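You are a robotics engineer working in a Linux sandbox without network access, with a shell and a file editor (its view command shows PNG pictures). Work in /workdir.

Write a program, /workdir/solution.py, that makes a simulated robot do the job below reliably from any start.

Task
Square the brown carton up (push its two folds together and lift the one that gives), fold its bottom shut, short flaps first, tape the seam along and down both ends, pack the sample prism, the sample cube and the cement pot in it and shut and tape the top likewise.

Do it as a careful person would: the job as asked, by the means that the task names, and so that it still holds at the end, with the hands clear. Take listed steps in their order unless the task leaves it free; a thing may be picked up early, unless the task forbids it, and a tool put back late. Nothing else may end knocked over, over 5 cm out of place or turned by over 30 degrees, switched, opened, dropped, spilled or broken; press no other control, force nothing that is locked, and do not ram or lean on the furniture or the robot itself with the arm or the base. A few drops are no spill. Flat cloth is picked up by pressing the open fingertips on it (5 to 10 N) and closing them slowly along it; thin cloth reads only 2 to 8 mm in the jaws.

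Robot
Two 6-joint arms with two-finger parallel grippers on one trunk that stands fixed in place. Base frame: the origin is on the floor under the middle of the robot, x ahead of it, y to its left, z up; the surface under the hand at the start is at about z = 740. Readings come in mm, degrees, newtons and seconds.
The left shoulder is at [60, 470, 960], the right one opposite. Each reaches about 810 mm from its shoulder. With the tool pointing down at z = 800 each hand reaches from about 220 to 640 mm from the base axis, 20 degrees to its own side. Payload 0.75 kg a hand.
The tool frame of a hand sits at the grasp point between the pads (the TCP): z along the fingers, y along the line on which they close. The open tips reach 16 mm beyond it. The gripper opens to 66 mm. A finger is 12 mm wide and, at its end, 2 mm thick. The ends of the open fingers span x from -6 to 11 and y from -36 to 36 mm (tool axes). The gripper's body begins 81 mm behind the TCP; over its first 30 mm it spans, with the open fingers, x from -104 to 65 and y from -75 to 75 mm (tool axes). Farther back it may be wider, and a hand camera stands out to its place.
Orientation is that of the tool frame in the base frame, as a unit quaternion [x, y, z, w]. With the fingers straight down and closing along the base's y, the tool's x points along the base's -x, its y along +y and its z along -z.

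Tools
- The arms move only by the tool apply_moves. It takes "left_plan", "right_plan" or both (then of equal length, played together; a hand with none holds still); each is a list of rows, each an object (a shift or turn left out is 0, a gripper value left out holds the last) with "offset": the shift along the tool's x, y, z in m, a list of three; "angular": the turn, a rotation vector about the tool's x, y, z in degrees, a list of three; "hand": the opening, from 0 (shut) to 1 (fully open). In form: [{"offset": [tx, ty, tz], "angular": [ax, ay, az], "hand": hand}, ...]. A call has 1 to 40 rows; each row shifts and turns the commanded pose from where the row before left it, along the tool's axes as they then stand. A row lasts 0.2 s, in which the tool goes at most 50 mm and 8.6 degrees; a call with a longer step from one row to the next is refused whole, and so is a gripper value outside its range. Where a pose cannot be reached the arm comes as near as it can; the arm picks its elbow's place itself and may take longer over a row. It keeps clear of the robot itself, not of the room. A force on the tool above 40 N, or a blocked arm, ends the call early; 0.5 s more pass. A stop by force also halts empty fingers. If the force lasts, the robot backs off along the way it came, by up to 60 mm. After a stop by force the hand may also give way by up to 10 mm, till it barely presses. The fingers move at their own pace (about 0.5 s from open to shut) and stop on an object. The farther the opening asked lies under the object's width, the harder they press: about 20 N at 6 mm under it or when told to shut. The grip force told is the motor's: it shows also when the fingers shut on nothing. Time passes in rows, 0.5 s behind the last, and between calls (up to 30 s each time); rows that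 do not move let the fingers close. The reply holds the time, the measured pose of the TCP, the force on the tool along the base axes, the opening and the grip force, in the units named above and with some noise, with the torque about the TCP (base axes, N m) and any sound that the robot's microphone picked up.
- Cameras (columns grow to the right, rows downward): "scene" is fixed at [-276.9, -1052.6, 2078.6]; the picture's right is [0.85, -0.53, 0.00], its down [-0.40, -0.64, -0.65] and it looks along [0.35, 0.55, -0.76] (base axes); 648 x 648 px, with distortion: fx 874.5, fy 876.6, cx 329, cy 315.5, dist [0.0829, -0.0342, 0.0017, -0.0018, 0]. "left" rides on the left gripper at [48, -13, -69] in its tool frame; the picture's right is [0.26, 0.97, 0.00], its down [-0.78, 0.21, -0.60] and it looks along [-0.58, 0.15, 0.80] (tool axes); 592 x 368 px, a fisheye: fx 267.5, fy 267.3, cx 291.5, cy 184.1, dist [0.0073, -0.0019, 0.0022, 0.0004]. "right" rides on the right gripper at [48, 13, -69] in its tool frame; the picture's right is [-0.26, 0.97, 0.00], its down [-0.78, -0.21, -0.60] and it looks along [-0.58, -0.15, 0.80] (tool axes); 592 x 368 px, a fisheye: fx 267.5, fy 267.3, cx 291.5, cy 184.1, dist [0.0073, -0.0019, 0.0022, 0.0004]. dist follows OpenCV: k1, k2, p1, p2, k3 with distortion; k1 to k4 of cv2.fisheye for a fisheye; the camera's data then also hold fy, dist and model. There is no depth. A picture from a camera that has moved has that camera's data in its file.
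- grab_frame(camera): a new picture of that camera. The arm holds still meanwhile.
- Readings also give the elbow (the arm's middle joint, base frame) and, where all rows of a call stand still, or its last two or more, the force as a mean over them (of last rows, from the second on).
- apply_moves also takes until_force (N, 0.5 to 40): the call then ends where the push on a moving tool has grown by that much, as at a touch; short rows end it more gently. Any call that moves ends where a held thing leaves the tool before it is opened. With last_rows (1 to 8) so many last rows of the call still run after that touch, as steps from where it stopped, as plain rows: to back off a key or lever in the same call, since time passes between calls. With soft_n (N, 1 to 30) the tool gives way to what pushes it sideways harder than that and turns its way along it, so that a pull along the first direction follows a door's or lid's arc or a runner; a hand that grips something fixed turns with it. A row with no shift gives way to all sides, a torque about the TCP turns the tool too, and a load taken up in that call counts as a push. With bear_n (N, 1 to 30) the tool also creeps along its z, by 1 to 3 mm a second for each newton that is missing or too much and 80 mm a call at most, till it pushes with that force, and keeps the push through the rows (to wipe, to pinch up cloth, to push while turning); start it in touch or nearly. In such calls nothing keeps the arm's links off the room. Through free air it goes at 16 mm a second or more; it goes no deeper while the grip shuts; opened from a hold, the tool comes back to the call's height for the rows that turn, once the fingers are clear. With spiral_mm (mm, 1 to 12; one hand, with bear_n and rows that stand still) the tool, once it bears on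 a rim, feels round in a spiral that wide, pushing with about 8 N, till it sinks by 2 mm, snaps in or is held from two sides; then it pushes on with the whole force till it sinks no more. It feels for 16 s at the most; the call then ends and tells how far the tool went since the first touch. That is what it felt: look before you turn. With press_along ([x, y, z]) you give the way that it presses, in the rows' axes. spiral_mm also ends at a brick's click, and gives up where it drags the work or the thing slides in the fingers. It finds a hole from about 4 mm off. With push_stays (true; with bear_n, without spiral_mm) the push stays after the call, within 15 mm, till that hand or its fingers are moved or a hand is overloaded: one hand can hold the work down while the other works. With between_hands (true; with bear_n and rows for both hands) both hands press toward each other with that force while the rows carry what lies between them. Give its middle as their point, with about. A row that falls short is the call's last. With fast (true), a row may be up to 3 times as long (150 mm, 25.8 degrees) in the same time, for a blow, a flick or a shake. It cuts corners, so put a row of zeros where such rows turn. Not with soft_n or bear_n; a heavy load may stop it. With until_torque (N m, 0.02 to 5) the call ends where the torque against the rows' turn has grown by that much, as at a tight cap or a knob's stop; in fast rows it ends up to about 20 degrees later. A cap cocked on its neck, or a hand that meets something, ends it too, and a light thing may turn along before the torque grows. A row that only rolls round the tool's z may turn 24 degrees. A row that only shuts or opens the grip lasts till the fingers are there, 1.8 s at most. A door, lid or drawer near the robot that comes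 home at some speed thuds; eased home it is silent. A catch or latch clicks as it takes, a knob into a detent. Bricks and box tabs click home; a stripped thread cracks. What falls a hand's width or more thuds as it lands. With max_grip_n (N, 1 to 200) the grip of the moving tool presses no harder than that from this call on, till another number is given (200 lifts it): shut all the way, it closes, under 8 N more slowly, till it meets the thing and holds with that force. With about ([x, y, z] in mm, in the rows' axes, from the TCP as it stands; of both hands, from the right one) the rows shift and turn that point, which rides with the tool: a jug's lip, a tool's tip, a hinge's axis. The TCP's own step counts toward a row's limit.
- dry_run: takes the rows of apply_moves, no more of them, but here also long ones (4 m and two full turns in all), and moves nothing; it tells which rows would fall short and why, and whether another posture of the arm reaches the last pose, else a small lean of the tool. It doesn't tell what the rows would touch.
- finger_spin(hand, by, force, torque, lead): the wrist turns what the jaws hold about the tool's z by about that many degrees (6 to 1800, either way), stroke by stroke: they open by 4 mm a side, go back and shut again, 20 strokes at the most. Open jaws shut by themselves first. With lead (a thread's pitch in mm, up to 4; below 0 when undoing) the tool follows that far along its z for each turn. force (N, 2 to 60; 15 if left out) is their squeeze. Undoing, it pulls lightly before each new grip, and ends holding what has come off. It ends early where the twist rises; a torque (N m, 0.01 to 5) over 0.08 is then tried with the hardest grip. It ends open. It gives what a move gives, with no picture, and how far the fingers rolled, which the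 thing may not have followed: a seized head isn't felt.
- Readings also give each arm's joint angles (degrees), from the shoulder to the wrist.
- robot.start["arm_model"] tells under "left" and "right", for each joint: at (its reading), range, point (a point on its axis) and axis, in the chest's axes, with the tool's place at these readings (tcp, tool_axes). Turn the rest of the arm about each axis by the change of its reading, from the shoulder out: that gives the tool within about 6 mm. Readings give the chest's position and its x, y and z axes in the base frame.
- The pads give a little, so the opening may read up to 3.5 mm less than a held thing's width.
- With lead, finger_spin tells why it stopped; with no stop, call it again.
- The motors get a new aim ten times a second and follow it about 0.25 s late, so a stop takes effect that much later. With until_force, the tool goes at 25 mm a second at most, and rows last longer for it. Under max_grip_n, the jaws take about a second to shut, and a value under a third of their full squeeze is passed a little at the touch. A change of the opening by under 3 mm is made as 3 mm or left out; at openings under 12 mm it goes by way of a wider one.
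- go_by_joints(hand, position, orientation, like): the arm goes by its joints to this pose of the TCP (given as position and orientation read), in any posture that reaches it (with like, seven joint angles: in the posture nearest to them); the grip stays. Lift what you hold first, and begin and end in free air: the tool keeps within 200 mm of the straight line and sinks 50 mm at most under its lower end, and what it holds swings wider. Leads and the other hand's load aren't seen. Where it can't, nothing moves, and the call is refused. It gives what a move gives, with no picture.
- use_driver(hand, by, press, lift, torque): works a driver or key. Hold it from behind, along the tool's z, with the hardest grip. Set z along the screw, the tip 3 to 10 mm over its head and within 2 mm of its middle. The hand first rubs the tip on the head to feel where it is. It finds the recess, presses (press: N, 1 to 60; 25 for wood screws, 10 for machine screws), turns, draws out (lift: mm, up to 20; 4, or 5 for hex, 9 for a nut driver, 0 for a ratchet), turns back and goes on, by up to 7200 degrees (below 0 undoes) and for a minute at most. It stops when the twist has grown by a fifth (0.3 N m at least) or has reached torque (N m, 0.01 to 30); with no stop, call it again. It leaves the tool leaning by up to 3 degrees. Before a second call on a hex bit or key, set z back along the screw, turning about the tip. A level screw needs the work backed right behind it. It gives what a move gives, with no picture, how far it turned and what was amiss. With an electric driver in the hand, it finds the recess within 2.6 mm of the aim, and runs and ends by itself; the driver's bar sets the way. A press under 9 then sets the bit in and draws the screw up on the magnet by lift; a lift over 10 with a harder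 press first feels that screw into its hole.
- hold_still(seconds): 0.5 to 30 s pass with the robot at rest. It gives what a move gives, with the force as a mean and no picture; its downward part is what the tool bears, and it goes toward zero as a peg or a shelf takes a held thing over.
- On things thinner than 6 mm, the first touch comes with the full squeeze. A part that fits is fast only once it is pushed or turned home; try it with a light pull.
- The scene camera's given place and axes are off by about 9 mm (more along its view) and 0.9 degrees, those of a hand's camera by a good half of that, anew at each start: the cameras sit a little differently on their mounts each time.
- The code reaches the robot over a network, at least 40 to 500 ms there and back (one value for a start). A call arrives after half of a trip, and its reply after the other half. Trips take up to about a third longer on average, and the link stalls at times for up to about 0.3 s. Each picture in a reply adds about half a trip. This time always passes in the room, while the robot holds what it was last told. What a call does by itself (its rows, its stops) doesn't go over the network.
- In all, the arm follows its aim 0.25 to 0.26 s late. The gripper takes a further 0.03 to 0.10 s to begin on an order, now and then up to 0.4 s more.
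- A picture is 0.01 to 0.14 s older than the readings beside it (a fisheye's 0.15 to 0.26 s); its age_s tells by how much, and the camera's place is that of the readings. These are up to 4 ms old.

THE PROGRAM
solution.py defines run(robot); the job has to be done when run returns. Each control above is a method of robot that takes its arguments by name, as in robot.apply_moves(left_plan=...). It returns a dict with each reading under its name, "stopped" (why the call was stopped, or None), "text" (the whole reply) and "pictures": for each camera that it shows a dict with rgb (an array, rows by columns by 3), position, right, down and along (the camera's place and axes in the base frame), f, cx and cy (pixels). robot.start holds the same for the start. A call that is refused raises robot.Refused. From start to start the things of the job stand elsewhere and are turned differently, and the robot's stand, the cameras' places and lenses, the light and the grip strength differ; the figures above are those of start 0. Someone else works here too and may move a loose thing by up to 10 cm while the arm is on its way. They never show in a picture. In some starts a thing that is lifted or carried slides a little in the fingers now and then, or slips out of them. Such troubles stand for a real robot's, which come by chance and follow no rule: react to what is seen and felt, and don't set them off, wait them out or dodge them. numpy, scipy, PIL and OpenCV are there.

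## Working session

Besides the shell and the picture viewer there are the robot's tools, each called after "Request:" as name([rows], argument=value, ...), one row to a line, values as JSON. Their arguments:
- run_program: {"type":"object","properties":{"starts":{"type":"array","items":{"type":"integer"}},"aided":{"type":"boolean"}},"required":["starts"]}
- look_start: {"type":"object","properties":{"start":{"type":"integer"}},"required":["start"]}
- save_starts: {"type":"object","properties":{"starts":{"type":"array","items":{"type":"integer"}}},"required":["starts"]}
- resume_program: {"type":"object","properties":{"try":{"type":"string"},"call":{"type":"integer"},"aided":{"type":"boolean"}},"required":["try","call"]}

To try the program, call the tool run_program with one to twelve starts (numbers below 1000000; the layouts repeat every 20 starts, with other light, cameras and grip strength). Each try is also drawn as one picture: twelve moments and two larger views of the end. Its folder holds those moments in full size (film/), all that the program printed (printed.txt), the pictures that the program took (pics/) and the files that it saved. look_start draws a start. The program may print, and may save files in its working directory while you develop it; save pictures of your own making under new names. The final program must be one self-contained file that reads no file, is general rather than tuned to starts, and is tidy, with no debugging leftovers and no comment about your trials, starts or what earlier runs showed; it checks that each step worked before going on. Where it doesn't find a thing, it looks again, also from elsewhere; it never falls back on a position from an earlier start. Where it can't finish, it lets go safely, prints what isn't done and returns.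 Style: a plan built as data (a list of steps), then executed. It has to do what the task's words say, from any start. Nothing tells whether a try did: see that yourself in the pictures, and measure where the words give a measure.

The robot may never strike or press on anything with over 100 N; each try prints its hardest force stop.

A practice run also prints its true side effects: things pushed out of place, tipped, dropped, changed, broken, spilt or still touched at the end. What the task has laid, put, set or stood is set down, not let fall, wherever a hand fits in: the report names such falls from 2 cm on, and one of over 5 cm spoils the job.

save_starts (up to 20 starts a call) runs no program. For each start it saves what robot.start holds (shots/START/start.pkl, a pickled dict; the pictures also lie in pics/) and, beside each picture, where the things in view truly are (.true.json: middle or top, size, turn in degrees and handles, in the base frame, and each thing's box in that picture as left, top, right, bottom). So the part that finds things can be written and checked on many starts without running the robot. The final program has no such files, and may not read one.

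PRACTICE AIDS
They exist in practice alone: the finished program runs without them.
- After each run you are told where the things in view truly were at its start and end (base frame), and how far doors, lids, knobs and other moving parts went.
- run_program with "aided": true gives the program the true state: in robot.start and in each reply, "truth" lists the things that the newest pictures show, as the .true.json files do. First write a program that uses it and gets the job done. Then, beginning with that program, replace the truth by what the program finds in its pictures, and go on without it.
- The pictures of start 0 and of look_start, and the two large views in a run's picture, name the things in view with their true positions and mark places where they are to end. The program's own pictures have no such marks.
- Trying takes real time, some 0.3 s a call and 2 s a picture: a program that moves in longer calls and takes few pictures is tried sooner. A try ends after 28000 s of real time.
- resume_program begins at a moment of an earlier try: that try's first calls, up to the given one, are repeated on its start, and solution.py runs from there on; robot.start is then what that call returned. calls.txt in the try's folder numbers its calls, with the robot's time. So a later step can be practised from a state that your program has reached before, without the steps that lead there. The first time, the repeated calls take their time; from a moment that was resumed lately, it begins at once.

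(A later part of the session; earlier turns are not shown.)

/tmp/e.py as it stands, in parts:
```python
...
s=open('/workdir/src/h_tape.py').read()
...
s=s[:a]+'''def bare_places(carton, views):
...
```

```bash
cd /workdir && sed -n 1,130p src/d_things.py && cat src/e_job.py
```

```text
# -------------------------------------------------------------------------------------- things

# The carton's frame sits in its middle: x toward the right wall, y toward the far wall, z along
# the tube. Walls and flaps are listed near, right, far, left.
HALF_LONG, HALF_WIDE, BOARD, FLAP = 120.0, 85.0, 3.5, 86.2
HINGES = vec(55.5, 52, 55.5, 52)
FLAT = 2.2                                              # the angle between the walls of the flat carton
SQUARE = 88.0                                           # that angle as shut flaps hold it
NEAR, RIGHT, FAR, LEFT = range(4)
OPEN, SHUT = np.zeros(4), np.full(4, 90.0)


def carton_shape(shear, upper=OPEN, lower=OPEN):
    wide = HALF_WIDE * heading(shear)
    corners = np.array([-HALF_LONG * X - wide, HALF_LONG * X - wide, HALF_LONG * X + wide, -HALF_LONG * X + wide])
    sides = np.roll(corners, -1, 0) - corners
    inward = np.cross(Z, unit(sides))
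    walls = pose(corners + sides / 2 - inward * BOARD / 2, np.stack([unit(sides), inward, np.tile(Z, (4, 1))], -1))
    frames, halves = [walls], [np.column_stack([norm(sides) / 2, [BOARD / 2] * 4, HINGES])]
    for end, angles in ((1, upper), (-1, lower)):
        frames.append(walls @ pose(end * HINGES[:, None] * Z, spin(0, -end * angles)) @ pose(end * FLAP / 2 * Z))
        halves.append(np.column_stack([norm(sides) / 2 - 2.5, [BOARD / 2] * 4, [FLAP / 2] * 4]))
    return Solid(np.vstack(frames), np.vstack(halves), ["brown"] * 12)


def nudged(T, x):
    """A level pose moved by x[0], x[1] on the table and turned by x[2] about its own origin."""
    return pose(T[:3, 3] + (x[0], x[1], 0), spin(2, x[2]) @ T[:3, :3])


def table_moves(T, reach, step, turn, turn_step):
    """Rigid moves of a thing at T over the table."""
    x = grid(span(reach, step), span(reach, step), span(turn, turn_step))
    return pose(T[:3, 3] + x * (1, 1, 0), spin(2, x[:, 2])) @ pose(-T[:3, 3])


class Carton(namedtuple("Carton", "base stance shear upper lower", defaults=("lying", FLAT, OPEN, OPEN))):
    """The carton: `base` is on the table under its middle or, as it lies, under its lowest wall's."""

    @property
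    def frame(self):
        if self.stance == "lying":
            return self.base @ pose((HALF_WIDE * cosd(self.shear), 0, BOARD + HALF_WIDE * sind(self.shear)), spin(0, 90))
        return self.base @ pose({"bottom up": 141.5, "upright": 58.0}[self.stance] * Z)

    @property
    def along(self):
        return self.base[:3, 0]

    @property
    def solid(self):
        return carton_shape(self.shear, self.upper, self.lower).at(self.frame)

    @property
    def bounds(self):
        return carton_shape(self.shear, self.upper, self.lower).bounds(self.frame)

    def varied(self, x):
        return self._replace(base=nudged(self.base, x), shear=self.shear + x[3], upper=self.upper + x[4:])

    def fitted(self, views, reach):
        """The carton as the pictures show it within `reach` of here, and the fit."""
        carton = self
        for far, turn in ((reach, 30), (18, 6))[reach <= 18:]:
            moves = table_moves(carton.frame, far, far / 9, turn, turn / 4)
            carton = carton._replace(base=moves[sweep(views, carton.solid, moves, far / 9)] @ carton.base)
        tube = self.shear != FLAT
        free = np.r_[1, 1, 1, tube and self.upper[NEAR] != 90 and self.lower[NEAR] != 90, tube & (self.upper != 90)]
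        found = fit(views, lambda x: carton.varied(x * free).solid, (8, 8, 4, 6, 3, 3, 3, 3), slack=2)
        return carton.varied(found.x * free), found

    def flap_frame(self, flap, angle):
        """On an upper flap's hinge: x along it, z along the flap, y the way in which it folds."""
        return self.solid.frames[flap] @ pose(HINGES[flap] * Z, spin(0, -angle))

    def shows_raised(self, views, flap, gun):
        """Whether the pictures show brown where a flap that is taken for shut would stick out if it were not."""
        body = self.solid if gun is None else self.solid + GUN.at(gun)
        body.halves += 4
        for angle in range(5, 80, 10):
            points, shares = apply(self.flap_frame(flap, angle), grid(span(110, 10), (0,), range(15, 85, 7))), []
            for view in views:
                eye = view.T[:3, 3]
                uv = view.project(points[view.sees(points) & np.isinf(body.cast(eye, unit(points - eye))[0])])
                if len(uv) > 7:
                    shares.append(np.mean((view.sample("brown", uv) > 0.075) & (view.sample("light", uv) > 0.15)))
            log('   raised?', flap, angle, np.round(shares, 2))  #dev
            if shares and min(shares) > 0.8:
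                return True
        return False


def find_sheet(views):
    """Roughly where the flat carton lies."""
    plane = TopView((0, 800), (-700, 400), 6)
    brown = plane.votes(views, "brown", TABLE + 5, 0.075)
    score, x, y, yaw = plane.peaks(range(-180, 0, 3), lambda yaw: plane.respond(
        brown, yaw, 300, lambda u, v: contrast(rectangle(u, v, 205, 142), rectangle(u, v, 235, 172))))[0]
    log('sheet score', score)  #dev
    if score < 0.25:
        raise Trouble("the flat carton is not to be seen")
    return level(x, y, TABLE, yaw) @ pose(-HALF_WIDE * X)


# A good's frame stands on the table under its middle; the hand closes along its y.
Good = namedtuple("Good", "name half weight solid")
PRISM = Good("sample prism", vec(80, 20, 20), 5.5, block((0, 0, 20), (80, 20, 20), "grey"))
CUBE = Good("sample cube", vec(25, 25, 25), 2.7, block((0, 0, 25), (25, 25, 25), "grey"))
POT = Good("cement pot", vec(27, 27, 23), 1.0, drum((0, 0, 43), 26.2, 2.9, "red") + drum((0, 0, 19), 25.5, 19, "", 4))
GOODS = (POT, PRISM, CUBE)

# The tape gun's frame is on the table under its middle as it lies, x from the handle to the roller.
ROLL, ROLLER, GUN_CENTRE = vec(34.5, 9.5, 32), vec(141, -52, 31), vec(15, -5, 22)
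HANDLE = vec(-89.5, -17, 30)
GUN = (drum(ROLL, 52, 24, "orange") + drum(ROLL, 35.5, 24.5, "blue") + drum(ROLLER, 12, 25, "", 3)
       + block((106, -12.5, 32), (51, 0.3, 24), "orange", -61) + block((12, -6.5, 2.5), (52, 29.5, 1.5), "")
       + block((86, -20, 2.5), (50, 20, 1.5), "", -41) + block((48, -33, 2.5), (88, 9, 1.5), "", -8.5)
       + block(HANDLE, (63.5, 10.5, 11), "blue") + block(HANDLE, (63.5, 9, 14.5), "blue")
       + block(HANDLE, (63.5, 5.5, 16), "blue") + block((-33, -17, 12), (7, 10, 8), "blue"))
# How it can rest on the table: face up, face down, and on either edge.
GUN_RESTS = [pose(height * Z, spin(1, -slope) @ spin(0, roll)) for height, slope, roll in
             ((0, 0, 0), (56, 3.7, 180), (46, 7, 90), (48.5, 21, -90))]
GUN_BALLS = np.array([(*ROLL, 58), (*ROLLER, 28), (100, -25, 30, 34), (-60, -17, 30, 20), (-100, -17, 30, 20),
                      (-138, -17, 30, 20)])


def fit_on_table(views, solid, guess, reach=0, close=False):
    """A solid's pose on the table near a guess, which may be off by `reach`; and the fit."""
    if reach:
        moves = table_moves(guess, reach, reach / 7, 10, 2.5)
# ------------------------------------------------------------------------------ what is known

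GOODS_PLANE = TopView((190, 760), (-200, 440), 3)
# Where the cameras look for the goods and for the gun, and from above where.
GOODS_OUTLOOKS = (((320, 20), (300, 50)), ((310, 230), (290, 240)), ((530, 240), (480, 260)),
                  ((560, 50), (470, 120)), ((430, 140), (390, 170)))
GUN_OUTLOOKS = (((450, -560), (400, -500)), ((450, -620), (400, -700)))


class Job(Rig):
    """The rig with what is known of the things."""

    def __init__(self, robot):
        super().__init__(robot)
        self.left, self.right = self.arms.values()
        self.unknown = {}                               # regions in which things may stand unseen
        self.edges = None                               # the table's least x and greatest y
        self.carton = None
        self.places = {}                                # of the goods on the table
        self.packed = {}                                # of the goods in the carton, in its base's frame
        self.gun = self.gun_home = None                 # where the gun lies, and where it lay at first
        self.holds = {}                                 # of held things, in the tool frame
        self.seat = None                                # how the held gun sits between the pads
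        self.turning = None                             # the other stance that the carton may have while it is turned
        self.pressing = False                           # whether the left hand holds the long flaps shut

    def obstacles(self):
        boxes = {**super().obstacles(), **self.unknown}
        boxes.update({good.name: good.solid.bounds(self.places[good.name]) for good in GOODS if good.name in self.places})
        if self.carton:
            boxes["carton"] = self.carton.bounds
        if self.gun is not None:
            boxes["gun"] = GUN.bounds(self.gun)
        return boxes

    def forget_hold(self, side):
        arm = self.arms[side]
        arm.load, arm.contact, arm.cargo = (0.0, NONE), FINGERTIP, np.zeros((0, 4))
        del self.holds[side]

    def spot(self, stance):
        """The base pose at which both arms can work on the carton in a stance."""
        x = np.clip(self.edges[0] + 85, 332, 345)
        if stance == "lying":
            gun, half = GUN.bounds(self.gun_home)
            return level(x, np.clip(gun[1, 3] + np.abs(gun[1, :3]) @ half + 355, -140, -70), TABLE, -90)
        return level(x, -130, TABLE, -90) if stance == "bottom up" else level(x - 3, -80, TABLE, -90)

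    def tour(self, side, outlooks, attempt):
        """Pictures of the table from above; each further attempt looks from other places."""
        aside = 70 * min(attempt, 1) * heading(100 + 130 * attempt)
        views = [self.look("scene")]
        for target, wish in outlooks:
            try:
                views.append(self.look_at(side, vec(*target, TABLE), vec(*wish, 1065) + aside))
            except Trouble:
                continue
        return views

    def find_goods(self, goods):
        for good in goods:
            self.places.pop(good.name, None)
        self.unknown["low"] = (pose((500, 0, TABLE)), vec(500, 900, 60))
        for attempt in range(3):
            views = self.tour("left", GOODS_OUTLOOKS, attempt)
            self.edges = self.edges or find_table_edges(views)
            for good in goods:
                others = [(other, self.places[other.name]) for other in GOODS if other.name in self.places]
                if good.name not in self.places and (place := find_good(views, good, GOODS_PLANE, others)) is not None:
                    self.places[good.name] = place
                    truth_place(good.name, place)  #dev
            missing = [good.name for good in goods if good.name not in self.places]
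            if not missing:
                del self.unknown["low"]
                return
        raise Trouble(f"the {' and the '.join(missing)} cannot be found")

    def find_gun(self):
        self.grip("right", 1)
        for attempt in range(3):
            place = find_gun(self.tour("right", GUN_OUTLOOKS, attempt))
            if place is not None:
                self.gun = place
                truth_place('blue tape gun', place)  #dev
                return
        raise Trouble("the tape gun cannot be found")

    def measure_carton(self, *hands, guesses=None):
        """Measures the carton with the scene camera and the cameras of hands, as they stand; gives the pictures."""
        views = [self.look(camera) for camera in ("scene",) + hands]
        best, rating, share = None, 0, 0
        for reach in (18, 130):
            for guess in guesses or [self.carton]:
                carton, found = guess.fitted(views, reach)
                truth_carton(carton, found, reach, hands)  #dev
                expected = not guesses and gap(carton.frame, guess.frame)[0] < 8
                found = found._replace(share=found.share + 0.1 * expected)
                if found.count > 25 and merit(found, 0.58) > 1.05 * rating:
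                    best, rating, share = carton, merit(found, 0.58), found.share
            if share > 0.78:
                break
        if best is None:
            raise Trouble("the carton is not to be seen as expected")
        self.carton = best
        return views

    def look_round_carton(self, sides=SIDES, guesses=None):
        """Measures the carton from well above its ends."""
        centre = (guesses or [self.carton])[0].frame[:3, 3]
        for attempt in range(2):
            for side in sides:
                self.face(side, centre, centre + (60 * attempt, -(230 - 70 * attempt) * SIGN[side], 300))
            try:
                return self.measure_carton(*sides, guesses=guesses)
            except Trouble:
                if attempt:
                    raise

    def approach(self, poses, opening=0, wrist_up=False):
        """Takes hands to poses(carton), and measures the carton from there until it stays as expected."""
        for _ in range(3):
            before, targets = self.carton.frame, poses(self.carton)
            for side, T in targets.items():
                if opening is not None and abs(self.arms[side].width / 66 - opening) > 0.1:
                    self.grip(side, opening)
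                self.travel(side, T, wrist_up)
            try:
                self.measure_carton(*targets)
            except Trouble:
                self.look_round_carton(tuple(targets))
                continue
            distance, angle = gap(before, self.carton.frame)
            if distance < 15 and angle < 6:
                return
        raise Trouble("the carton does not stay in its place")


def calibrate(job):
    """Finds the flat carton, and by many looks at it the errors of arms and cameras."""
    job.unknown["beyond"] = (pose((650, 0, 870)), vec(200, 900, 140))
    for side, arm in job.arms.items():
        job.swing(side, np.maximum(arm.q - (0, 12, 0, 0, 0, 0), LIMITS[:, 0] + 5))
    job.go_home()
    views = [job.look("scene")]
    for side in SIDES:
        views.append(job.look_at(side, vec(380, -180 - 60 * SIGN[side], TABLE), vec(300, -180 - 150 * SIGN[side], 1180)))
        job.go_home(side)
    sheet = find_sheet(views[:1] * 2 + views)
    far = apply(sheet, grid((-120, 290), (142,), (0,)))[:, 0].max()
    job.unknown = {"beyond": (pose((far + 300, -250, 870)), vec(300, 350, 140)), "low": (pose((500, 0, TABLE)), vec(500, 900, 60))}
    calibration = Calibration(job, sheet)
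    for view in views:
        calibration.add(calibration.update(view))
    for side in SIDES:
        sights = 0
        for q in itertools.islice(calibration.postures(side), 18):
            try:
                job.travel(side, q)
            except Trouble:
                continue
            sights += calibration.add(job.look(side))
            if sights == 10:
                break
        job.go_home(side)
        if sights < 6:
            raise Trouble(f"the {side} camera has too few sights of the carton")
    calibration.add(job.look("scene"))
    agreement = calibration.agreement()  #dev
    kept = calibration.weed()
    log('agreement', agreement.min(), agreement.mean(), len(agreement), 'errors', job.left.errors, job.right.errors, calibration.x[36:])  #dev
    if not (kept[0] and kept[-1] and kept.mean() > 0.85):
        raise Trouble("the sights of the carton disagree")
    job.carton = Carton(calibration.sheet)
    truth_carton(job.carton)  #dev


def survey(job):
    job.find_goods(GOODS)
    job.go_home("left")
    job.find_gun()
    job.gun_home = job.gun
    job.go_home("right")
```

```bash
cd /workdir && cat src/b_arm.py
```

```text
# ---------------------------------------------------------------------------------------- arms

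SIDES = ("left", "right")
SIGN = {"left": -1, "right": 1}
UPPER_ARM, UPPER_BEND, FOREARM, HAND = 305.9, 11.25, 300.0, 199.7
REACH = 594.0                                           # of the wrist, from the shoulder
LIMITS = np.array([[-175, 175], [-104, 70], [2, 178], [-175, 175], [-105, 126], [-175, 175]], float)
HOME = vec(0, -20, 90, 0, 100, 0)
STIFFNESS = np.radians([60, 240, 200, 60, 125, 22])     # N m a degree
SAG = vec(0, 0.18, 0.11, 0.68, 0.26, 2.0)               # degrees a N m of the arm's own weight
FRICTION = vec(0.12, 0.12, 0.15, 0.13, 0.14, 0.18)      # degrees
LOADED_FRICTION = vec(0, 0.097, 0.056, 0, 0.25, 0)      # degrees a N m
# Spread of an arm's errors: six joint zeros, its stand's pose, its camera's pose.
ERROR_SPREAD = vec(2, 2, 2, 5, 2, 2, 4, 4, 4, 0.5, 0.5, 0.5, 6, 4, 6, 0.5, 0.5, 0.5)
FINGERTIP = vec(2.5, 0, 16)
# Balls (x, y, z, radius) that cover a finger, from its pad outward, and the rest of the hand.
FINGER_BALLS = np.array([(3, 2, 12, 7), (4, 5, 1, 9), (7, 9, -12, 12), (10, 14, -29, 16), (12, 22, -52, 21),
                         (-7, 8, -27, 13), (-12, 13, -50, 19)], float)
HAND_BALLS = np.array([(0, 52, -102, 25), (0, -52, -102, 25), (0, 0, -108, 32), (-80, 0, -102, 28),
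                       (-45, 0, -125, 26), (48, 0, -88, 24), (0, 0, -152, 38), (0, 0, -200, 38)], float)
PLATFORM_FRONT, PLATFORM_TOP = 172.0, 848.0             # of the slab that the arms stand on
PLATFORM = (pose((PLATFORM_FRONT - 290, 0, PLATFORM_TOP - 130)), vec(300, 640, 140))
TABLE_TOP = (pose((500, 0, TABLE - 200)), vec(1000, 1500, 200))


def shoulder(side):
    return vec(60, -470 * SIGN[side], 960)


def chain(side, q):
    """Tool pose, elbow, wrist and joint axes for joint angles (one set or rows of them)."""
    s = SIGN[side]
    waist = spin(2, s * q[..., 0])
    fore = waist @ spin(1, q[..., 1] + q[..., 2])
    rolled = fore @ spin(2, s * q[..., 3])
    tool = rolled @ spin(1, q[..., 4]) @ spin(2, s * q[..., 5])
    elbow = shoulder(side) + UPPER_ARM * (waist @ spin(1, q[..., 1] + UPPER_BEND))[..., 2]
    wrist = elbow + FOREARM * fore[..., 2]
    axes = [s * waist[..., 2], waist[..., 1], waist[..., 1], s * fore[..., 2], rolled[..., 1], s * tool[..., 2]]
    return pose(wrist + HAND * tool[..., 2], tool), elbow, wrist, np.stack(axes, -2)


def forward(side, q):
    return chain(side, q)[0]


def inverse(side, T, wrist_up):
    """Joint angles for tool poses, with the wrist bent down or up; NaN where out of reach."""
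    s, k = SIGN[side], -1 if wrist_up else 1
    w = T[..., :3, 3] - HAND * T[..., :3, 2] - shoulder(side)
    d = np.where((norm(w) > 60) & (norm(w) < UPPER_ARM + FOREARM - 1), norm(w), np.nan)
    waist, line = atand(w[..., 1], w[..., 0]), atand(norm(w[..., :2]), w[..., 2])
    upper = line - np.degrees(np.arccos((UPPER_ARM ** 2 + d * d - FOREARM ** 2) / (2 * UPPER_ARM * d)))
    fore = line + np.degrees(np.arccos((FOREARM ** 2 + d * d - UPPER_ARM ** 2) / (2 * FOREARM * d)))
    M = np.swapaxes(spin(2, waist) @ spin(1, fore), -1, -2) @ T[..., :3, :3]
    return np.stack([s * waist, upper - UPPER_BEND, fore - upper + UPPER_BEND,
                     s * atand(k * M[..., 1, 2], k * M[..., 0, 2]),
                     k * np.degrees(np.arccos(np.clip(M[..., 2, 2], -1, 1))),
                     s * atand(k * M[..., 2, 1], -k * M[..., 2, 0])], -1)


def joint_margin(q):
    return np.nan_to_num(np.minimum(q - LIMITS[:, 0], LIMITS[:, 1] - q), nan=-1).min(-1)


def easy(q):
    """Whether postures are clear of the joints' ends and of the straight wrist."""
    return (joint_margin(q) > 3) & (np.abs(q[..., 4]) > 15)


def pointing(place, toward, down, roll=0, at=FINGERTIP):
    """The tool pose that points along a heading, dips by `down` and has its point `at` on `place`."""
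    z = unit(toward) * cosd(down) - Z * sind(down)
    y = unit(np.cross(Z, toward))
    R = np.column_stack([np.cross(y, z), y, z]) @ spin(2, roll)
    return pose(place - R @ at, R)


class Arm:
    """One arm: its measured errors, how it sags and yields, and what it was last told."""

    def __init__(self, side, reply):
        self.side = side
        self.set_errors(np.zeros(18))
        self.read(reply)
        self.contact = FINGERTIP                        # where pushes act, in the tool frame
        self.load = (0.0, NONE)                         # a held thing's weight and centre
        self.cargo = np.zeros((0, 4))                   # balls that cover a held thing
        self.let_be()

    def set_errors(self, errors):
        self.errors = errors
        self.stand = pose(shoulder(self.side)) @ small(errors[6:12]) @ pose(-shoulder(self.side))
        s = SIGN[self.side]
        along = unit((-0.577, -0.1535 * s, 0.802))
        down = unit(np.cross(along, (-0.257 * s, 0.966, 0)))
        self.mount = small(errors[12:]) @ pose((48, 12.7 * s, -70), np.column_stack([np.cross(down, along), down, along]))

    def read(self, reply):
        self.q = np.delete(np.array(reply[self.side + "_joint angles"], float), 2)
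        self.width = reply[self.side + "_width"]

    def let_be(self):
        """Takes the joints as they stand for the aim."""
        self.aim, self.push, self.way = self.q.copy(), NONE, np.zeros(6)
        self.sent = self.unrubbed = self.aim + self.lead(self.aim, NONE, self.way)

    def tool(self, q=None):
        """The true tool pose at joint readings (the present ones if none are given)."""
        return self.stand @ forward(self.side, (self.q if q is None else q) + self.errors[:6])

    @property
    def goal(self):
        return self.tool(self.aim)

    @property
    def tip(self):
        return apply(self.tool(), self.contact)

    def joints(self, T, wrist_up=False):
        return inverse(self.side, inv(self.stand) @ T, wrist_up) - self.errors[:6]

    def nearest_joints(self, T, near):
        both = near + wrap(np.array([self.joints(T, up) for up in (False, True)]) - near)
        q = both[np.argmin(np.abs(both - near).sum(1))]
        if joint_margin(q) < 0.5 or np.abs(q - near).max() > 35:
            raise Trouble(f"the {self.side} arm cannot reach {np.round(T[:3, 3])}")
        return q

    def stretch(self, T):
        return norm(T[:3, 3] - HAND * T[:3, 2] - apply(self.stand, shoulder(self.side)))

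    def within_reach(self, pose_at, lean=0):
        """pose_at(angle) for the least angle, from `lean` on, that brings the wrist within reach."""
        for angle in np.arange(lean, lean + 60, 0.5):
            if self.stretch(pose_at(angle)) < REACH:
                return pose_at(angle)
        raise Trouble(f"the {self.side} arm cannot reach that far")

    def lead(self, q, push, way):
        """How far the command must lie beyond joint angles q to hold them and to push as asked."""
        T, elbow, wrist, axes = chain(self.side, q)
        pivots = np.array([shoulder(self.side)] * 2 + [elbow] + [wrist] * 3)

        def lever(point):
            return np.cross(axes, point - pivots) / 1000

        weight = -7.55 * lever(apply(T, (-10, 0, -112)))[:, 2] - 7.36 * lever((elbow + wrist) / 2)[:, 2] * (np.arange(6) < 3)
        torque = lever(apply(T, self.contact)) @ push + lever(apply(T, self.load[1]))[:, 2] * self.load[0]
        return torque / STIFFNESS - weight * SAG + 0.85 * way * (FRICTION + LOADED_FRICTION * np.abs(weight - torque))

    def set_aim(self, q, push=NONE):
        unrubbed = q + self.lead(q, push, 0)
        self.way = np.clip(self.way + np.clip((unrubbed - self.unrubbed) / 0.3, -0.7, 0.7), -1, 1)
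        self.aim, self.push, self.unrubbed, self.sent = q, push, unrubbed, q + self.lead(q, push, self.way)

    def row(self, q, push, opening):
        """Advances the aim and gives the row of apply_moves that does so."""
        before = forward(self.side, self.sent)
        self.set_aim(q, push)
        step = inv(before) @ forward(self.side, self.sent)
        row = {"offset": (step[:3, 3] / 1000).tolist(), "angular": rotvec(step).tolist()}
        return row if opening is None else dict(row, hand=float(opening))

    def compliance(self, direction):
        """Millimetres that the contact point yields for each newton along a direction."""
        give = self.lead(self.aim, direction, 0) - self.lead(self.aim, NONE, 0)
        return (apply(self.tool(self.aim + give), self.contact) - apply(self.goal, self.contact)) @ direction

    def finger_balls(self):
        half = FINGER_BALLS + (0, self.width / 2, 0, 0)
        return np.vstack([half, half * (1, -1, 1, 1)])

    def balls(self, q, cargo=True):
        """Centres and radii of balls that cover fingers, hand, held thing and forearm at joints q."""
        local = np.vstack([self.finger_balls()] + [self.cargo] * cargo + [HAND_BALLS])
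        T, elbow, wrist, _ = chain(self.side, q + self.errors[:6])
        forearm = np.stack([wrist + t * (elbow - wrist) for t in (0.2, 0.4, 0.6, 0.8, 1)], -2)
        centres = np.concatenate([apply(T, local[:, :3]), forearm], -2)
        return apply(self.stand, centres), np.r_[local[:, 3], [36] * 5]

    def bulk(self, cargo):
        """Balls (x, y, z, radius) that cover the whole arm as it stands, the fingers first."""
        _, elbow, wrist, _ = chain(self.side, self.q + self.errors[:6])
        centres = np.vstack([np.linspace(shoulder(self.side), elbow, 7), np.linspace(elbow, wrist, 7)[1:3]])
        upper = np.column_stack([apply(self.stand, centres), (65, 60, 55, 55, 55, 65, 65, 55, 45)])
        return np.vstack([np.column_stack(self.balls(self.q, cargo)), upper])


class Rig:
    """Moves both arms, takes pictures and keeps free travel clear of the known things."""

    def __init__(self, robot):
        self.robot = robot
        self.arms = {side: Arm(side, robot.start) for side in SIDES}
        self.scene_shift = np.eye(4)
        self.gains = {}
        self.heard = []

    def obstacles(self):
        """Boxes to keep clear of, by name: each a pose and half sizes."""
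        return {"platform": PLATFORM, "table": TABLE_TOP}

    def call(self, control, **arguments):
        try:
            reply = getattr(self.robot, control)(**arguments)
        except self.robot.Refused as refusal:
            log('refused', control, refusal)  #dev
            raise Trouble(f"{control} was refused: {refusal}") from refusal
        record(self, control, reply)  #dev
        if "left_width" in reply:
            for arm in self.arms.values():
                arm.read(reply)
        self.heard += str(reply.get("heard") or "").replace(",", " ").split()
        return reply

    def play(self, paths, openings=None, **options):
        """Runs rows of (joint angles, push) for one arm or both."""
        count = max(map(len, paths.values()))
        for first in range(0, count, 40):
            plans = {side + "_plan": [self.arms[side].row(*path[min(i, len(path) - 1)], (openings or {}).get(side))
                                      for i in range(first, min(count, first + 40))] for side, path in paths.items()}
            try:
                reply = self.call("apply_moves", **plans, **options)
                fault = reply["stopped"] or next((f"{key}: {reply[key]}" for key in reply if "out of reach" in key), None)
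            except Trouble as refusal:
                fault = str(refusal)
            if fault:
                for side in paths:
                    self.relax(side)
                raise Trouble(fault.split(";")[0])

    def relax(self, side):
        """Commands the arm to stay where it is, so that its command is known again."""
        self.arms[side].let_be()
        try:
            self.swing(side, self.arms[side].aim)
        except Trouble:
            self.arms[side].let_be()

    def swing(self, side, q):
        arm = self.arms[side]
        before = dict(vars(arm))
        arm.set_aim(q)
        T = forward(side, arm.sent)
        try:
            reply = self.call("go_by_joints", hand=side, position=T[:3, 3].tolist(), like=np.insert(arm.sent, 2, 0).tolist(),
                              orientation=Rotation.from_matrix(T[:3, :3]).as_quat().tolist())
        except Trouble:
            vars(arm).update(before)
            raise
        if reply["stopped"] or np.abs(arm.q - q).max() > 12:
            arm.let_be()
            raise Trouble(reply["stopped"] or f"the {side} arm took another posture")

    def move(self, speed=25, turn=5, rest=1, opening=None, **targets):
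        """Straight moves through waypoints, each a pose or (pose, push); speeds are for one row."""
        legs = {side: [w if isinstance(w, tuple) else (w, NONE) for w in (way if isinstance(way, list) else [way])]
                for side, way in targets.items()}
        paths = {side: [(self.arms[side].aim, self.arms[side].push)] for side in legs}
        for k in range(max(map(len, legs.values()))):
            starts = {side: (self.arms[side].tool(path[-1][0]), path[-1][1]) for side, path in paths.items()}
            ends = {side: way[min(k, len(way) - 1)] for side, way in legs.items()}
            rows = 1
            for side in legs:
                distance, angle = gap(starts[side][0], ends[side][0])
                strain = norm(ends[side][1] - starts[side][1])
                rows = max(rows, int(np.ceil(max((distance + strain) / speed, (distance + 7 * strain) / 36, angle / turn))))
            for side, path in paths.items():
                (A, f), (B, g) = starts[side], ends[side]
                for t in np.arange(1, rows + 1) / rows:
                    path.append((self.arms[side].nearest_joints(blend(A, B, t), path[-1][0]), f + t * (g - f)))
        self.play({side: path[1:] + path[-1:] * rest for side, path in paths.items()}, dict.fromkeys(legs, opening))

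    def shift(self, side, *steps, speed=20):
        """Moves a hand by one shift after another."""
        T = self.arms[side].goal
        self.move(speed=speed, **{side: [shifted(T, by) for by in np.cumsum(steps, 0)]})

    def settle(self, side, T, push=NONE, axes=(1, 1, 1)):
        """Brings a hand in free air onto a pose by its readings; gives the trim that this took."""
        trim = NONE
        for _ in range(4):
            self.move(speed=8, rest=2, **{side: (shifted(T, trim), push)})
            miss = (T[:3, 3] - self.arms[side].tool()[:3, 3]) * axes
            if norm(miss) < 0.8 or norm(miss) > 12:
                break
            trim = trim + 0.8 * miss
        return trim

    def feel(self, side, T, push=NONE):
        """Lowers a hand in small steps onto what it should meet at pose T; gives by how much higher it meets it."""
        arm, lags = self.arms[side], []
        for above in range(10, -11, -2):
            self.move(speed=12, rest=2, **{side: (shifted(T, above * Z), push)})
            lags.append(arm.tool()[2, 3] - arm.goal[2, 3])
            if lags[-1] - min(lags) > 3:
                break
        log('  feel', side, np.round(lags, 1), arm.tool()[2, 3] - T[2, 3])  #dev
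        return arm.tool()[2, 3] - T[2, 3]

    def grip(self, side, opening, force=200):
        arm = self.arms[side]
        self.play({side: [(arm.aim, arm.push)] * (6 if force < 200 else 3)}, {side: opening}, max_grip_n=force)
        return arm.width

    def rooms(self, side, q, ignore=()):
        """The distances of the arm at joints q (rows of them) from the other arm and from each obstacle."""
        centres, radii = self.arms[side].balls(q)
        other = self.arms[SIDES[side == "left"]]
        there, sizes = other.balls(other.q)
        rooms = [(norm(centres[..., None, :] - there) - sizes).min(-1) - 10]
        rooms += [box_distance(*box, centres) for name, box in self.obstacles().items() if name not in ignore]
        return np.nan_to_num(np.stack(rooms, -1) - radii[:, None], nan=-1e3).min(-2)

    def clearance(self, side, q, ignore=()):
        return self.rooms(side, q, ignore).min(-1)

    def route(self, side, q):
        """Joint waypoints to q that keep clear of everything, the plainest first."""
        start = self.arms[side].aim
        need = np.minimum(18, self.rooms(side, np.array([start, q])).min(0) - 3)

        def raised(p, by):
            return np.maximum(p - (0, by, 0, 0, 0, 0), LIMITS[:, 0] + 5)

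        lifts = (15, 30, 45)
        options = [[]] + [[raised(p, by)] for by in lifts for p in (start, q)]
        options += [[raised(start, by), raised(q, by)] for by in lifts]
        options += [[raised(start, a), HOME, raised(q, b)] for a in (0, 30) for b in (0, 30)]
        rated = []
        for vias in options:
            stops = [start] + vias + [q]
            rooms = self.rooms(side, np.vstack([np.linspace(a, b, 30) for a, b in zip(stops, stops[1:])])).min(0)
            if (rooms >= need).all():
                yield stops[1:]
            rated.append(((rooms - np.minimum(0, need - 12)).min(), stops[1:]))
        room, stops = max(rated, key=lambda r: r[0])
        if room > 0:
            yield stops

    def travel(self, side, goal, wrist_up=False):
        """Takes an arm through free air to joint angles or to a tool pose."""
        arm = self.arms[side]
        q = arm.joints(goal, wrist_up) if goal.ndim == 2 else goal
        if joint_margin(q) < 0.5:
            raise Trouble(f"the {side} arm cannot reach {np.round(goal[:3, 3]) if goal.ndim == 2 else 'that posture'}")
        fault = Trouble(f"no free way for the {side} arm")
        for attempt in range(3):
            stops = next(itertools.islice(self.route(side, q), attempt, None), None)
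            if stops is None:
                break
            try:
                for stop in stops:
                    (self.carry if len(arm.cargo) else self.stride)(side, stop)
                return
            except Trouble as trouble:
                fault = trouble
                if len(arm.cargo):
                    break
        raise fault

    def stride(self, side, q):
        start = self.arms[side].aim
        parts = int(np.ceil((np.abs(q - start) / vec(50, 40, 40, 100, 70, 180)).max() + 1e-6))
        for stop in np.linspace(start, q, parts + 1)[1:]:
            self.swing(side, stop)

    def carry(self, side, q):
        """Like stride, but in slow rows, for a hand that holds something."""
        start = self.arms[side].aim
        poses = forward(side, np.linspace(start, q, 21))
        distance, angle = gap(poses[:-1], poses[1:])
        rows = int(np.ceil(max(distance.max() * 20 / 25, angle.max() * 20 / 5, np.abs(q - start).max() / 8, 1)))
        self.play({side: [(p, NONE) for p in np.linspace(start, q, rows + 1)[1:]] + [(q, NONE)]})

    def go_home(self, *sides):
        for side in sides or SIDES:
            self.travel(side, HOME)

    def look(self, camera, cargo=True):
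        """A new picture, with the camera's true pose and the parts of the robot that may hide things."""
        if camera in SIDES:
            self.call("hold_still", seconds=0.5)
        view = View(self.call("grab_frame", camera=camera)["pictures"][camera])
        hiding = [arm.bulk(cargo) for arm in self.arms.values()]
        if camera in SIDES:
            arm = self.arms[camera]
            view.q, view.T = arm.q, arm.tool() @ arm.mount
            hiding[SIDES.index(camera)] = hiding[SIDES.index(camera)][:2 * len(FINGER_BALLS) + len(arm.cargo) * cargo]
        else:
            view.given, view.T = view.T, view.T @ self.scene_shift
        view.camera, view.hiding = camera, np.vstack(hiding)
        if camera not in self.gains:
            self.gains[camera] = view.table_gains()
        view.gains = self.gains[camera]
        keep_view(self, view)  #dev
        return view

    def viewpoints(self, side, target, places, room=30):
        """Joint angles, and for each its place's number, that put the hand's camera at places, facing a target."""
        arm = self.arms[side]
        along = unit(target - places)
        right = unit(np.cross(along, Z + 0.01 * X))
        R = np.stack([right, np.cross(along, right), along], -1)[:, None] @ spin(2, np.arange(0, 360, 20)) @ spin(0, -14)
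        tools = pose(places[:, None], R).reshape(-1, 4, 4) @ inv(arm.mount)
        q = np.vstack([arm.joints(tools, up) for up in (False, True)])
        index = np.tile(np.repeat(np.arange(len(places)), R.shape[1]), 2)
        fine = easy(q) & (joint_margin(q) > 8) & (q[:, 1] > -62) & (q[:, 2] > 35) & (q[:, 2] < 148)
        q, index = q[fine], index[fine]
        fine = self.clearance(side, q) > room
        return q[fine], index[fine]

    def face(self, side, target, wish):
        """Turns a hand's camera to a target, from the free place nearest to the one wished."""
        places = wish + grid(span(120, 60), span(120, 60), (-30, 0, 40, 90))
        q, index = self.viewpoints(side, target, places)
        cost = norm(places[index] - wish) + np.abs(q - self.arms[side].aim) @ vec(0.3, 0.3, 0.3, 0.5, 0.5, 0.2)
        for k in np.argsort(cost)[:3]:
            try:
                return self.travel(side, q[k])
            except Trouble:
                if len(self.arms[side].cargo):
                    raise
        raise Trouble(f"the {side} hand finds no place to look from")

    def look_at(self, side, target, wish):
        self.face(side, target, wish)
        return self.look(side)
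```

```bash
cd /workdir && W=190 dev/l 88 12 "= tape" | grep -v "  hold\|  carton" | sed -n '1,200p' | tail -42 | cut -c1-170; echo; W=190 dev/l 88 3 "= take gun again" | head -30
```

```text
[689] carton bottom up [ 340.52 -125.42] -84.23 shear 88 [90 90 90 90] (18, 'lr', 272, 0.93) front wall [ 254. -131. 882.] | true [254, -131, 881] yaw -84 89.7 90 90 90 9
[693] carton bottom up [ 339.82 -123.87] -84.09 shear 88 [90 90 90 90] (18, 'l', 110, 0.8) front wall [ 253. -130. 882.] | true [254, -131, 881] yaw -84 89.7 90 90 90 90
[695] ===== take gun clock 914 cpu 81
[704] gun 0.28 [ 543.81 -746.56 796. ] 147.57 [ 0. -1.] 56 0.27 [-102, -103, -37, -88, -123, -54, -96, -63]
[704] gun 0.26 [ 718.65 -469.73 796. ] 23.67 [ 0. -1.] 33 0.17 [-111, -223, -56, -115, -99, -151, -64, -147]
[711] gun 0.32 [ 532.24 -699.72 788.5 ] -164.76 [-0.93 0. ] 12 0.1 [-87, -106, -73, -70, -50, -101, -63, -42]
[711] gun 0.22 [ 571.63 -671.81 788.5 ] -177.83 [-0.93 0. ] 48 0.24 [-76, -106, -57, -68, -47, -93, -62, -43]
[720] gun 0.23 [ 600.9 -675. 796. ] 36.96 [ 0. -1.] 30 0.13 [-150, -76, -70, -82, -85, -82, -137, -82]
[720] gun 0.22 [ 446.69 -773.14 788.5 ] -117.36 [-0.93 0. ] 14 0.09 [-138, -74, -92, -68, -117, -101, -185, -58]
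[720] TROUBLE the tape gun cannot be found
[720] ===== shut bottom clock 961 cpu 119
[721] let go True [ 5.66 -0.72 55.98]
[725] ===== take gun clock 981 cpu 119
[734] gun 0.26 [ 515.21 -682.31 788.5 ] -115.18 [-0.93 0. ] 20 0.09 [-175, -137, -128, -97, -113, -105, -195, -83]
[734] gun 0.26 [ 514.37 -725.37 788.5 ] -105.68 [-0.93 0. ] 24 0.12 [-175, -95, -94, -71, -94, -99, -184, -66]
[741] gun 0.32 [ 533.58 -700.95 788.5 ] -168.57 [-0.93 0. ] 22 0.2 [-94, -100, -57, -64, -46, -112, -61, -27]
[741] gun 0.22 [ 664.45 -703.47 786. ] -11.48 [0.99 0. ] 25 0.17 [-166, -63, -98, -44, -124, -42, -110, -64]
[750] gun 0.24 [ 459.7 -777.87 740. ] -143.43 [0. 1.] 29 0.14 [-145, -67, -71, -80, -88, -80, -127, -87]
[750] gun 0.22 [ 439.81 -781.51 788.5 ] -119.15 [-0.93 0. ] 16 0.1 [-147, -80, -91, -60, -119, -102, -185, -53]
[750] TROUBLE the tape gun cannot be found
[750] ===== shut bottom clock 1028 cpu 157
[751] let go True [ 5.66 -0.72 55.98]
[755] ===== take gun clock 1048 cpu 157
[764] gun 0.27 [ 540.68 -687.95 796. ] -99.81 [ 0. -1.] 47 0.18 [-174, -123, -133, -72, -114, -105, -192, -87]
[764] gun 0.25 [ 546.7 -725.57 796. ] -95.97 [ 0. -1.] 37 0.17 [-175, -112, -91, -63, -92, -94, -202, -77]
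[771] gun 0.32 [ 534.42 -699.91 788.5 ] -164.52 [-0.93 0. ] 14 0.12 [-94, -104, -61, -66, -52, -107, -126, -40]
[771] gun 0.22 [ 571.87 -672.03 788.5 ] -177.77 [-0.93 0. ] 38 0.21 [-73, -103, -57, -66, -46, -91, -65, -45]
[780] gun 0.24 [ 454.36 -782.62 740. ] -142.61 [0. 1.] 21 0.11 [-135, -67, -75, -110, -93, -113, -127, -78]
[780] gun 0.23 [ 487.74 -772.58 796. ] -100.41 [ 0. -1.] 13 0.08 [-164, -77, -91, -60, -117, -96, -185, -60]
[780] TROUBLE the tape gun cannot be found
[780] ===== shut bottom clock 1091 cpu 187
[781] let go True [ 5.4 -0.75 55.33]
[785] ===== take gun clock 1107 cpu 187
[794] gun 0.26 [ 540.89 -687.55 796. ] -99.81 [ 0. -1.] 45 0.17 [-176, -121, -131, -72, -114, -104, -197, -84]
[794] gun 0.25 [ 545.59 -740.23 796. ] -96.15 [ 0. -1.] 33 0.15 [-177, -101, -96, -66, -90, -95, -181, -78]
[801] gun 0.32 [ 536.23 -699.3 788.5 ] -169.27 [-0.93 0. ] 24 0.22 [-95, -105, -68, -64, -55, -105, -125, -25]
[801] gun 0.23 [ 570.27 -672.49 788.5 ] -177.92 [-0.93 0. ] 51 0.26 [-73, -102, -58, -58, -48, -98, -67, -39]
[810] gun 0.23 [ 449.17 -780.1 740. ] -145.46 [0. 1.] 27 0.13 [-128, -64, -69, -80, -86, -80, -127, -82]
[810] gun 0.22 [ 445.46 -771.74 788.5 ] -118.1 [-0.93 0. ] 17 0.1 [-163, -80, -92, -64, -126, -100, -185, -55]
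[810] TROUBLE the tape gun cannot be found
[811] let go False [ 5.33 -0.95 55.64]
[819] end clock 1166 cpu 211
```

```bash
cd /workdir && sed -n '665,676p' runs/088_start12/calls.txt | cut -c1-200; sed -n '842,852p' runs/088_start3/calls.txt | cut -c1-200; ls runs/088_start12 runs/088_start12/film; grep -h "leaves\|left the\|slid" runs/0[78]*/log.txt | cut -c1-160 | head -30
```

```text
665 860.9 s grab_frame
666 865.5 s apply_moves
667 868.0 s hold_still
668 869.0 s apply_moves
669 870.0 s apply_moves
670 874.0 s apply_moves
671 876.5 s apply_moves
672 878.3 s apply_moves
673 882.5 s apply_moves
674 883.2 s go_by_joints
675 885.8 s hold_still
676 886.8 s apply_moves
842 1133.2 s apply_moves
843 1134.3 s apply_moves
844 1135.4 s hold_still
845 1135.5 s grab_frame
846 1135.6 s grab_frame
847 1140.0 s apply_moves
848 1140.7 s go_by_joints
849 1143.3 s hold_still
850 1144.2 s apply_moves
851 1145.5 s go_by_joints
852 1147.1 s apply_moves
runs/088_start12:
calls.txt
dev.pkl
film
film.png
log.txt
pics
printed.txt
solution.py

runs/088_start12/film:
00_0s.png
01_194s.png
02_539s.png
03_738s.png
04_770s.png
05_808s.png
06_828s.png
07_843s.png
08_898s.png
09_1002s.png
10_1084s.png
11_1166s.png
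[549]   ! {'stopped': 'stopped in row 5 (right hand): the held thing left the tool; the commanded pose is now the measured one', 'heard': 'thud'}
<run_path>.Trouble: stopped in row 5 (right hand): the held thing left the tool
    slide_into_place(job)
  File "solution.py", line 1592, in slide_into_place
[191]   ! {'stopped': 'stopped in row 7 (left hand): the held thing left the tool; the commanded pose is now the measured one'}
[192] TROUBLE stopped in row 7 (left hand): the held thing left the tool
<run_path>.Trouble: stopped in row 7 (left hand): the held thing left the tool
[228]   ! {'stopped': 'stopped in row 8 (left hand): the held thing left the tool; the commanded pose is now the measured one'}
[229] TROUBLE stopped in row 8 (left hand): the held thing left the tool
[400]   ! {'stopped': 'stopped in row 5 (right hand): the held thing left the tool; the commanded pose is now the measured one'}
[401] TROUBLE stopped in row 5 (right hand): the held thing left the tool
[211]   ! {'stopped': 'stopped in row 8 (left hand): the held thing left the tool; the commanded pose is now the measured one'}
[212] TROUBLE stopped in row 8 (left hand): the held thing left the tool
[673]   ! {'stopped': 'stopped in row 15 (right hand): the held thing left the tool; the commanded pose is now the measured one'}
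[674] TROUBLE stopped in row 15 (right hand): the held thing left the tool
[847]   ! {'stopped': 'stopped in row 14 (right hand): the held thing left the tool; the commanded pose is now the measured one', 'heard': 'thud'}
[848] TROUBLE stopped in row 14 (right hand): the held thing left the tool
[702]   ! {'stopped': 'stopped in row 6 (left hand): the held thing left the tool; the commanded pose is now the measured one'}
[703] TROUBLE stopped in row 6 (left hand): the held thing left the tool
```

```bash
cd /workdir && awk -F'[][]' '$2>=655 && $2<=688' runs/088_start12/log.txt | cut -c1-210 | grep -v "  hold " | head -30; echo; awk -F'[][]' '$2>=830 && $2<=900' runs/088_start3/log.txt | cut -c1-230 | head -30; python3 -c "
import cv2,numpy as np
ims=[cv2.imread(f'runs/088_start12/film/{n}.png') for n in ('07_843s','08_898s','11_1166s')]
print(ims[0].shape)
cv2.imwrite('tmp/s.png',cv2.resize(np.hstack(ims),None,fx=.7,fy=.7,interpolation=cv2.INTER_AREA))"
```

```text
[657]   roll (134, 6, -57, -3, 0, -4) sw 26.3/24.2 rk 9.7 at [121.  -7.  12.] pitch -55 true [177.   8.   3.] [] cent [256.0, -129.0, 881.0] yaw -84.0 tilt 90 90 90
[658]   ! {'heard': 'snap'}
[661]   roll (170, 2, -50) sw 26.3/24.7 rk 9.7 at [169.  -1.   2.] pitch -50 true [223.  13. -12.] ['snap'] cent [256.0, -129.0, 881.0] yaw -84.0 tilt 90 90 90
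[665]   roll (300, 12, -50) sw 26.3/24.7 rk 9.7 at [300.  -1.  13.] pitch -50 true [356.  12.  -3.] ['snap'] cent [256.0, -129.0, 881.0] yaw -84.0 tilt 90 90 90
[666] TROUBLE the tape has not gone on in one strip
[666] ===== shut bottom clock 865 cpu 74
[667]   let go False [-24.72 -64.33 150.38]
[673]   ! {'stopped': 'stopped in row 15 (right hand): the held thing left the tool; the commanded pose is now the measured one'}
[674] TROUBLE stopped in row 15 (right hand): the held thing left the tool
[674] ===== shut bottom clock 883 cpu 74
[675]   let go False [-24.46 -64.64 146.9 ]

[839]   gun width 21.8
[846]   hold pivot 20.8 inplane 0.2 twist -1.3 grip [-83.84 -13.91  28.27] roller [ 80.24 -37.22 222.96] (65, 0.72) w 21.8 | true pivot 20.8 inplane 0.2 twist 0.0 grip [-77.66 -18.98  29.28] roller [ 78.07 -32.16 217.14] 0
[846] ===== tape bottom clock 1135 cpu 101
[847]   ! {'stopped': 'stopped in row 14 (right hand): the held thing left the tool; the commanded pose is now the measured one', 'heard': 'thud'}
[848] TROUBLE stopped in row 14 (right hand): the held thing left the tool
[848] ===== shut bottom clock 1140 cpu 101
[849]   let go True [ 5.46  1.99 57.67]
[851] ===== take gun clock 1145 cpu 101
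[860]    gun 0.67 [ 250.11 -424.19  740.  ] -90.76 [0. 1.] 298 0.85 [-16, 140, -50, -24, -94, -78, -136, -64]
[860]   seen blue tape gun [ 250.11 -424.19] -90.76 None | true cent [251.0, -420.0, 769.0] yaw -91.0 tilt 0
[866]   seen blue tape gun [ 250.17 -423.38] -91.04 (150, 0.61) | true cent [251.0, -420.0, 769.0] yaw -91.0 tilt 0
[869]   ! {'right hand out of reach, approached as far as the arm can': "row 2 (row 2: the arm would meet the robot's body; short by 7.0 mm and 0.0 degrees)"}
[870] TROUBLE right hand out of reach, approached as far as the arm can: row 2 (row 2: the arm would meet the robot's body
[870] ===== shut bottom clock 1173 cpu 108
[871]   let go True [ 5.47  1.02 57.2 ]
[876] ===== take gun clock 1184 cpu 108
[882]   seen blue tape gun [ 249.89 -423.27] -90.95 (166, 0.66) | true cent [251.0, -420.0, 769.0] yaw -91.0 tilt 0
[886]   ! {'right hand out of reach, approached as far as the arm can': "row 1 (row 1: the arm would meet the robot's body; short by 4.0 mm and 0.0 degrees)"}
[887] TROUBLE right hand out of reach, approached as far as the arm can: row 1 (row 1: the arm would meet the robot's body
[887] ===== shut bottom clock 1197 cpu 109
[888]   let go True [ 5.45  1.3  58.57]
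[893] ===== take gun clock 1208 cpu 109
[899]   seen blue tape gun [ 249.93 -423.27] -91.01 (166, 0.66) | true cent [251.0, -420.0, 769.0] yaw -91.0 tilt 0
(400, 640, 3)
```

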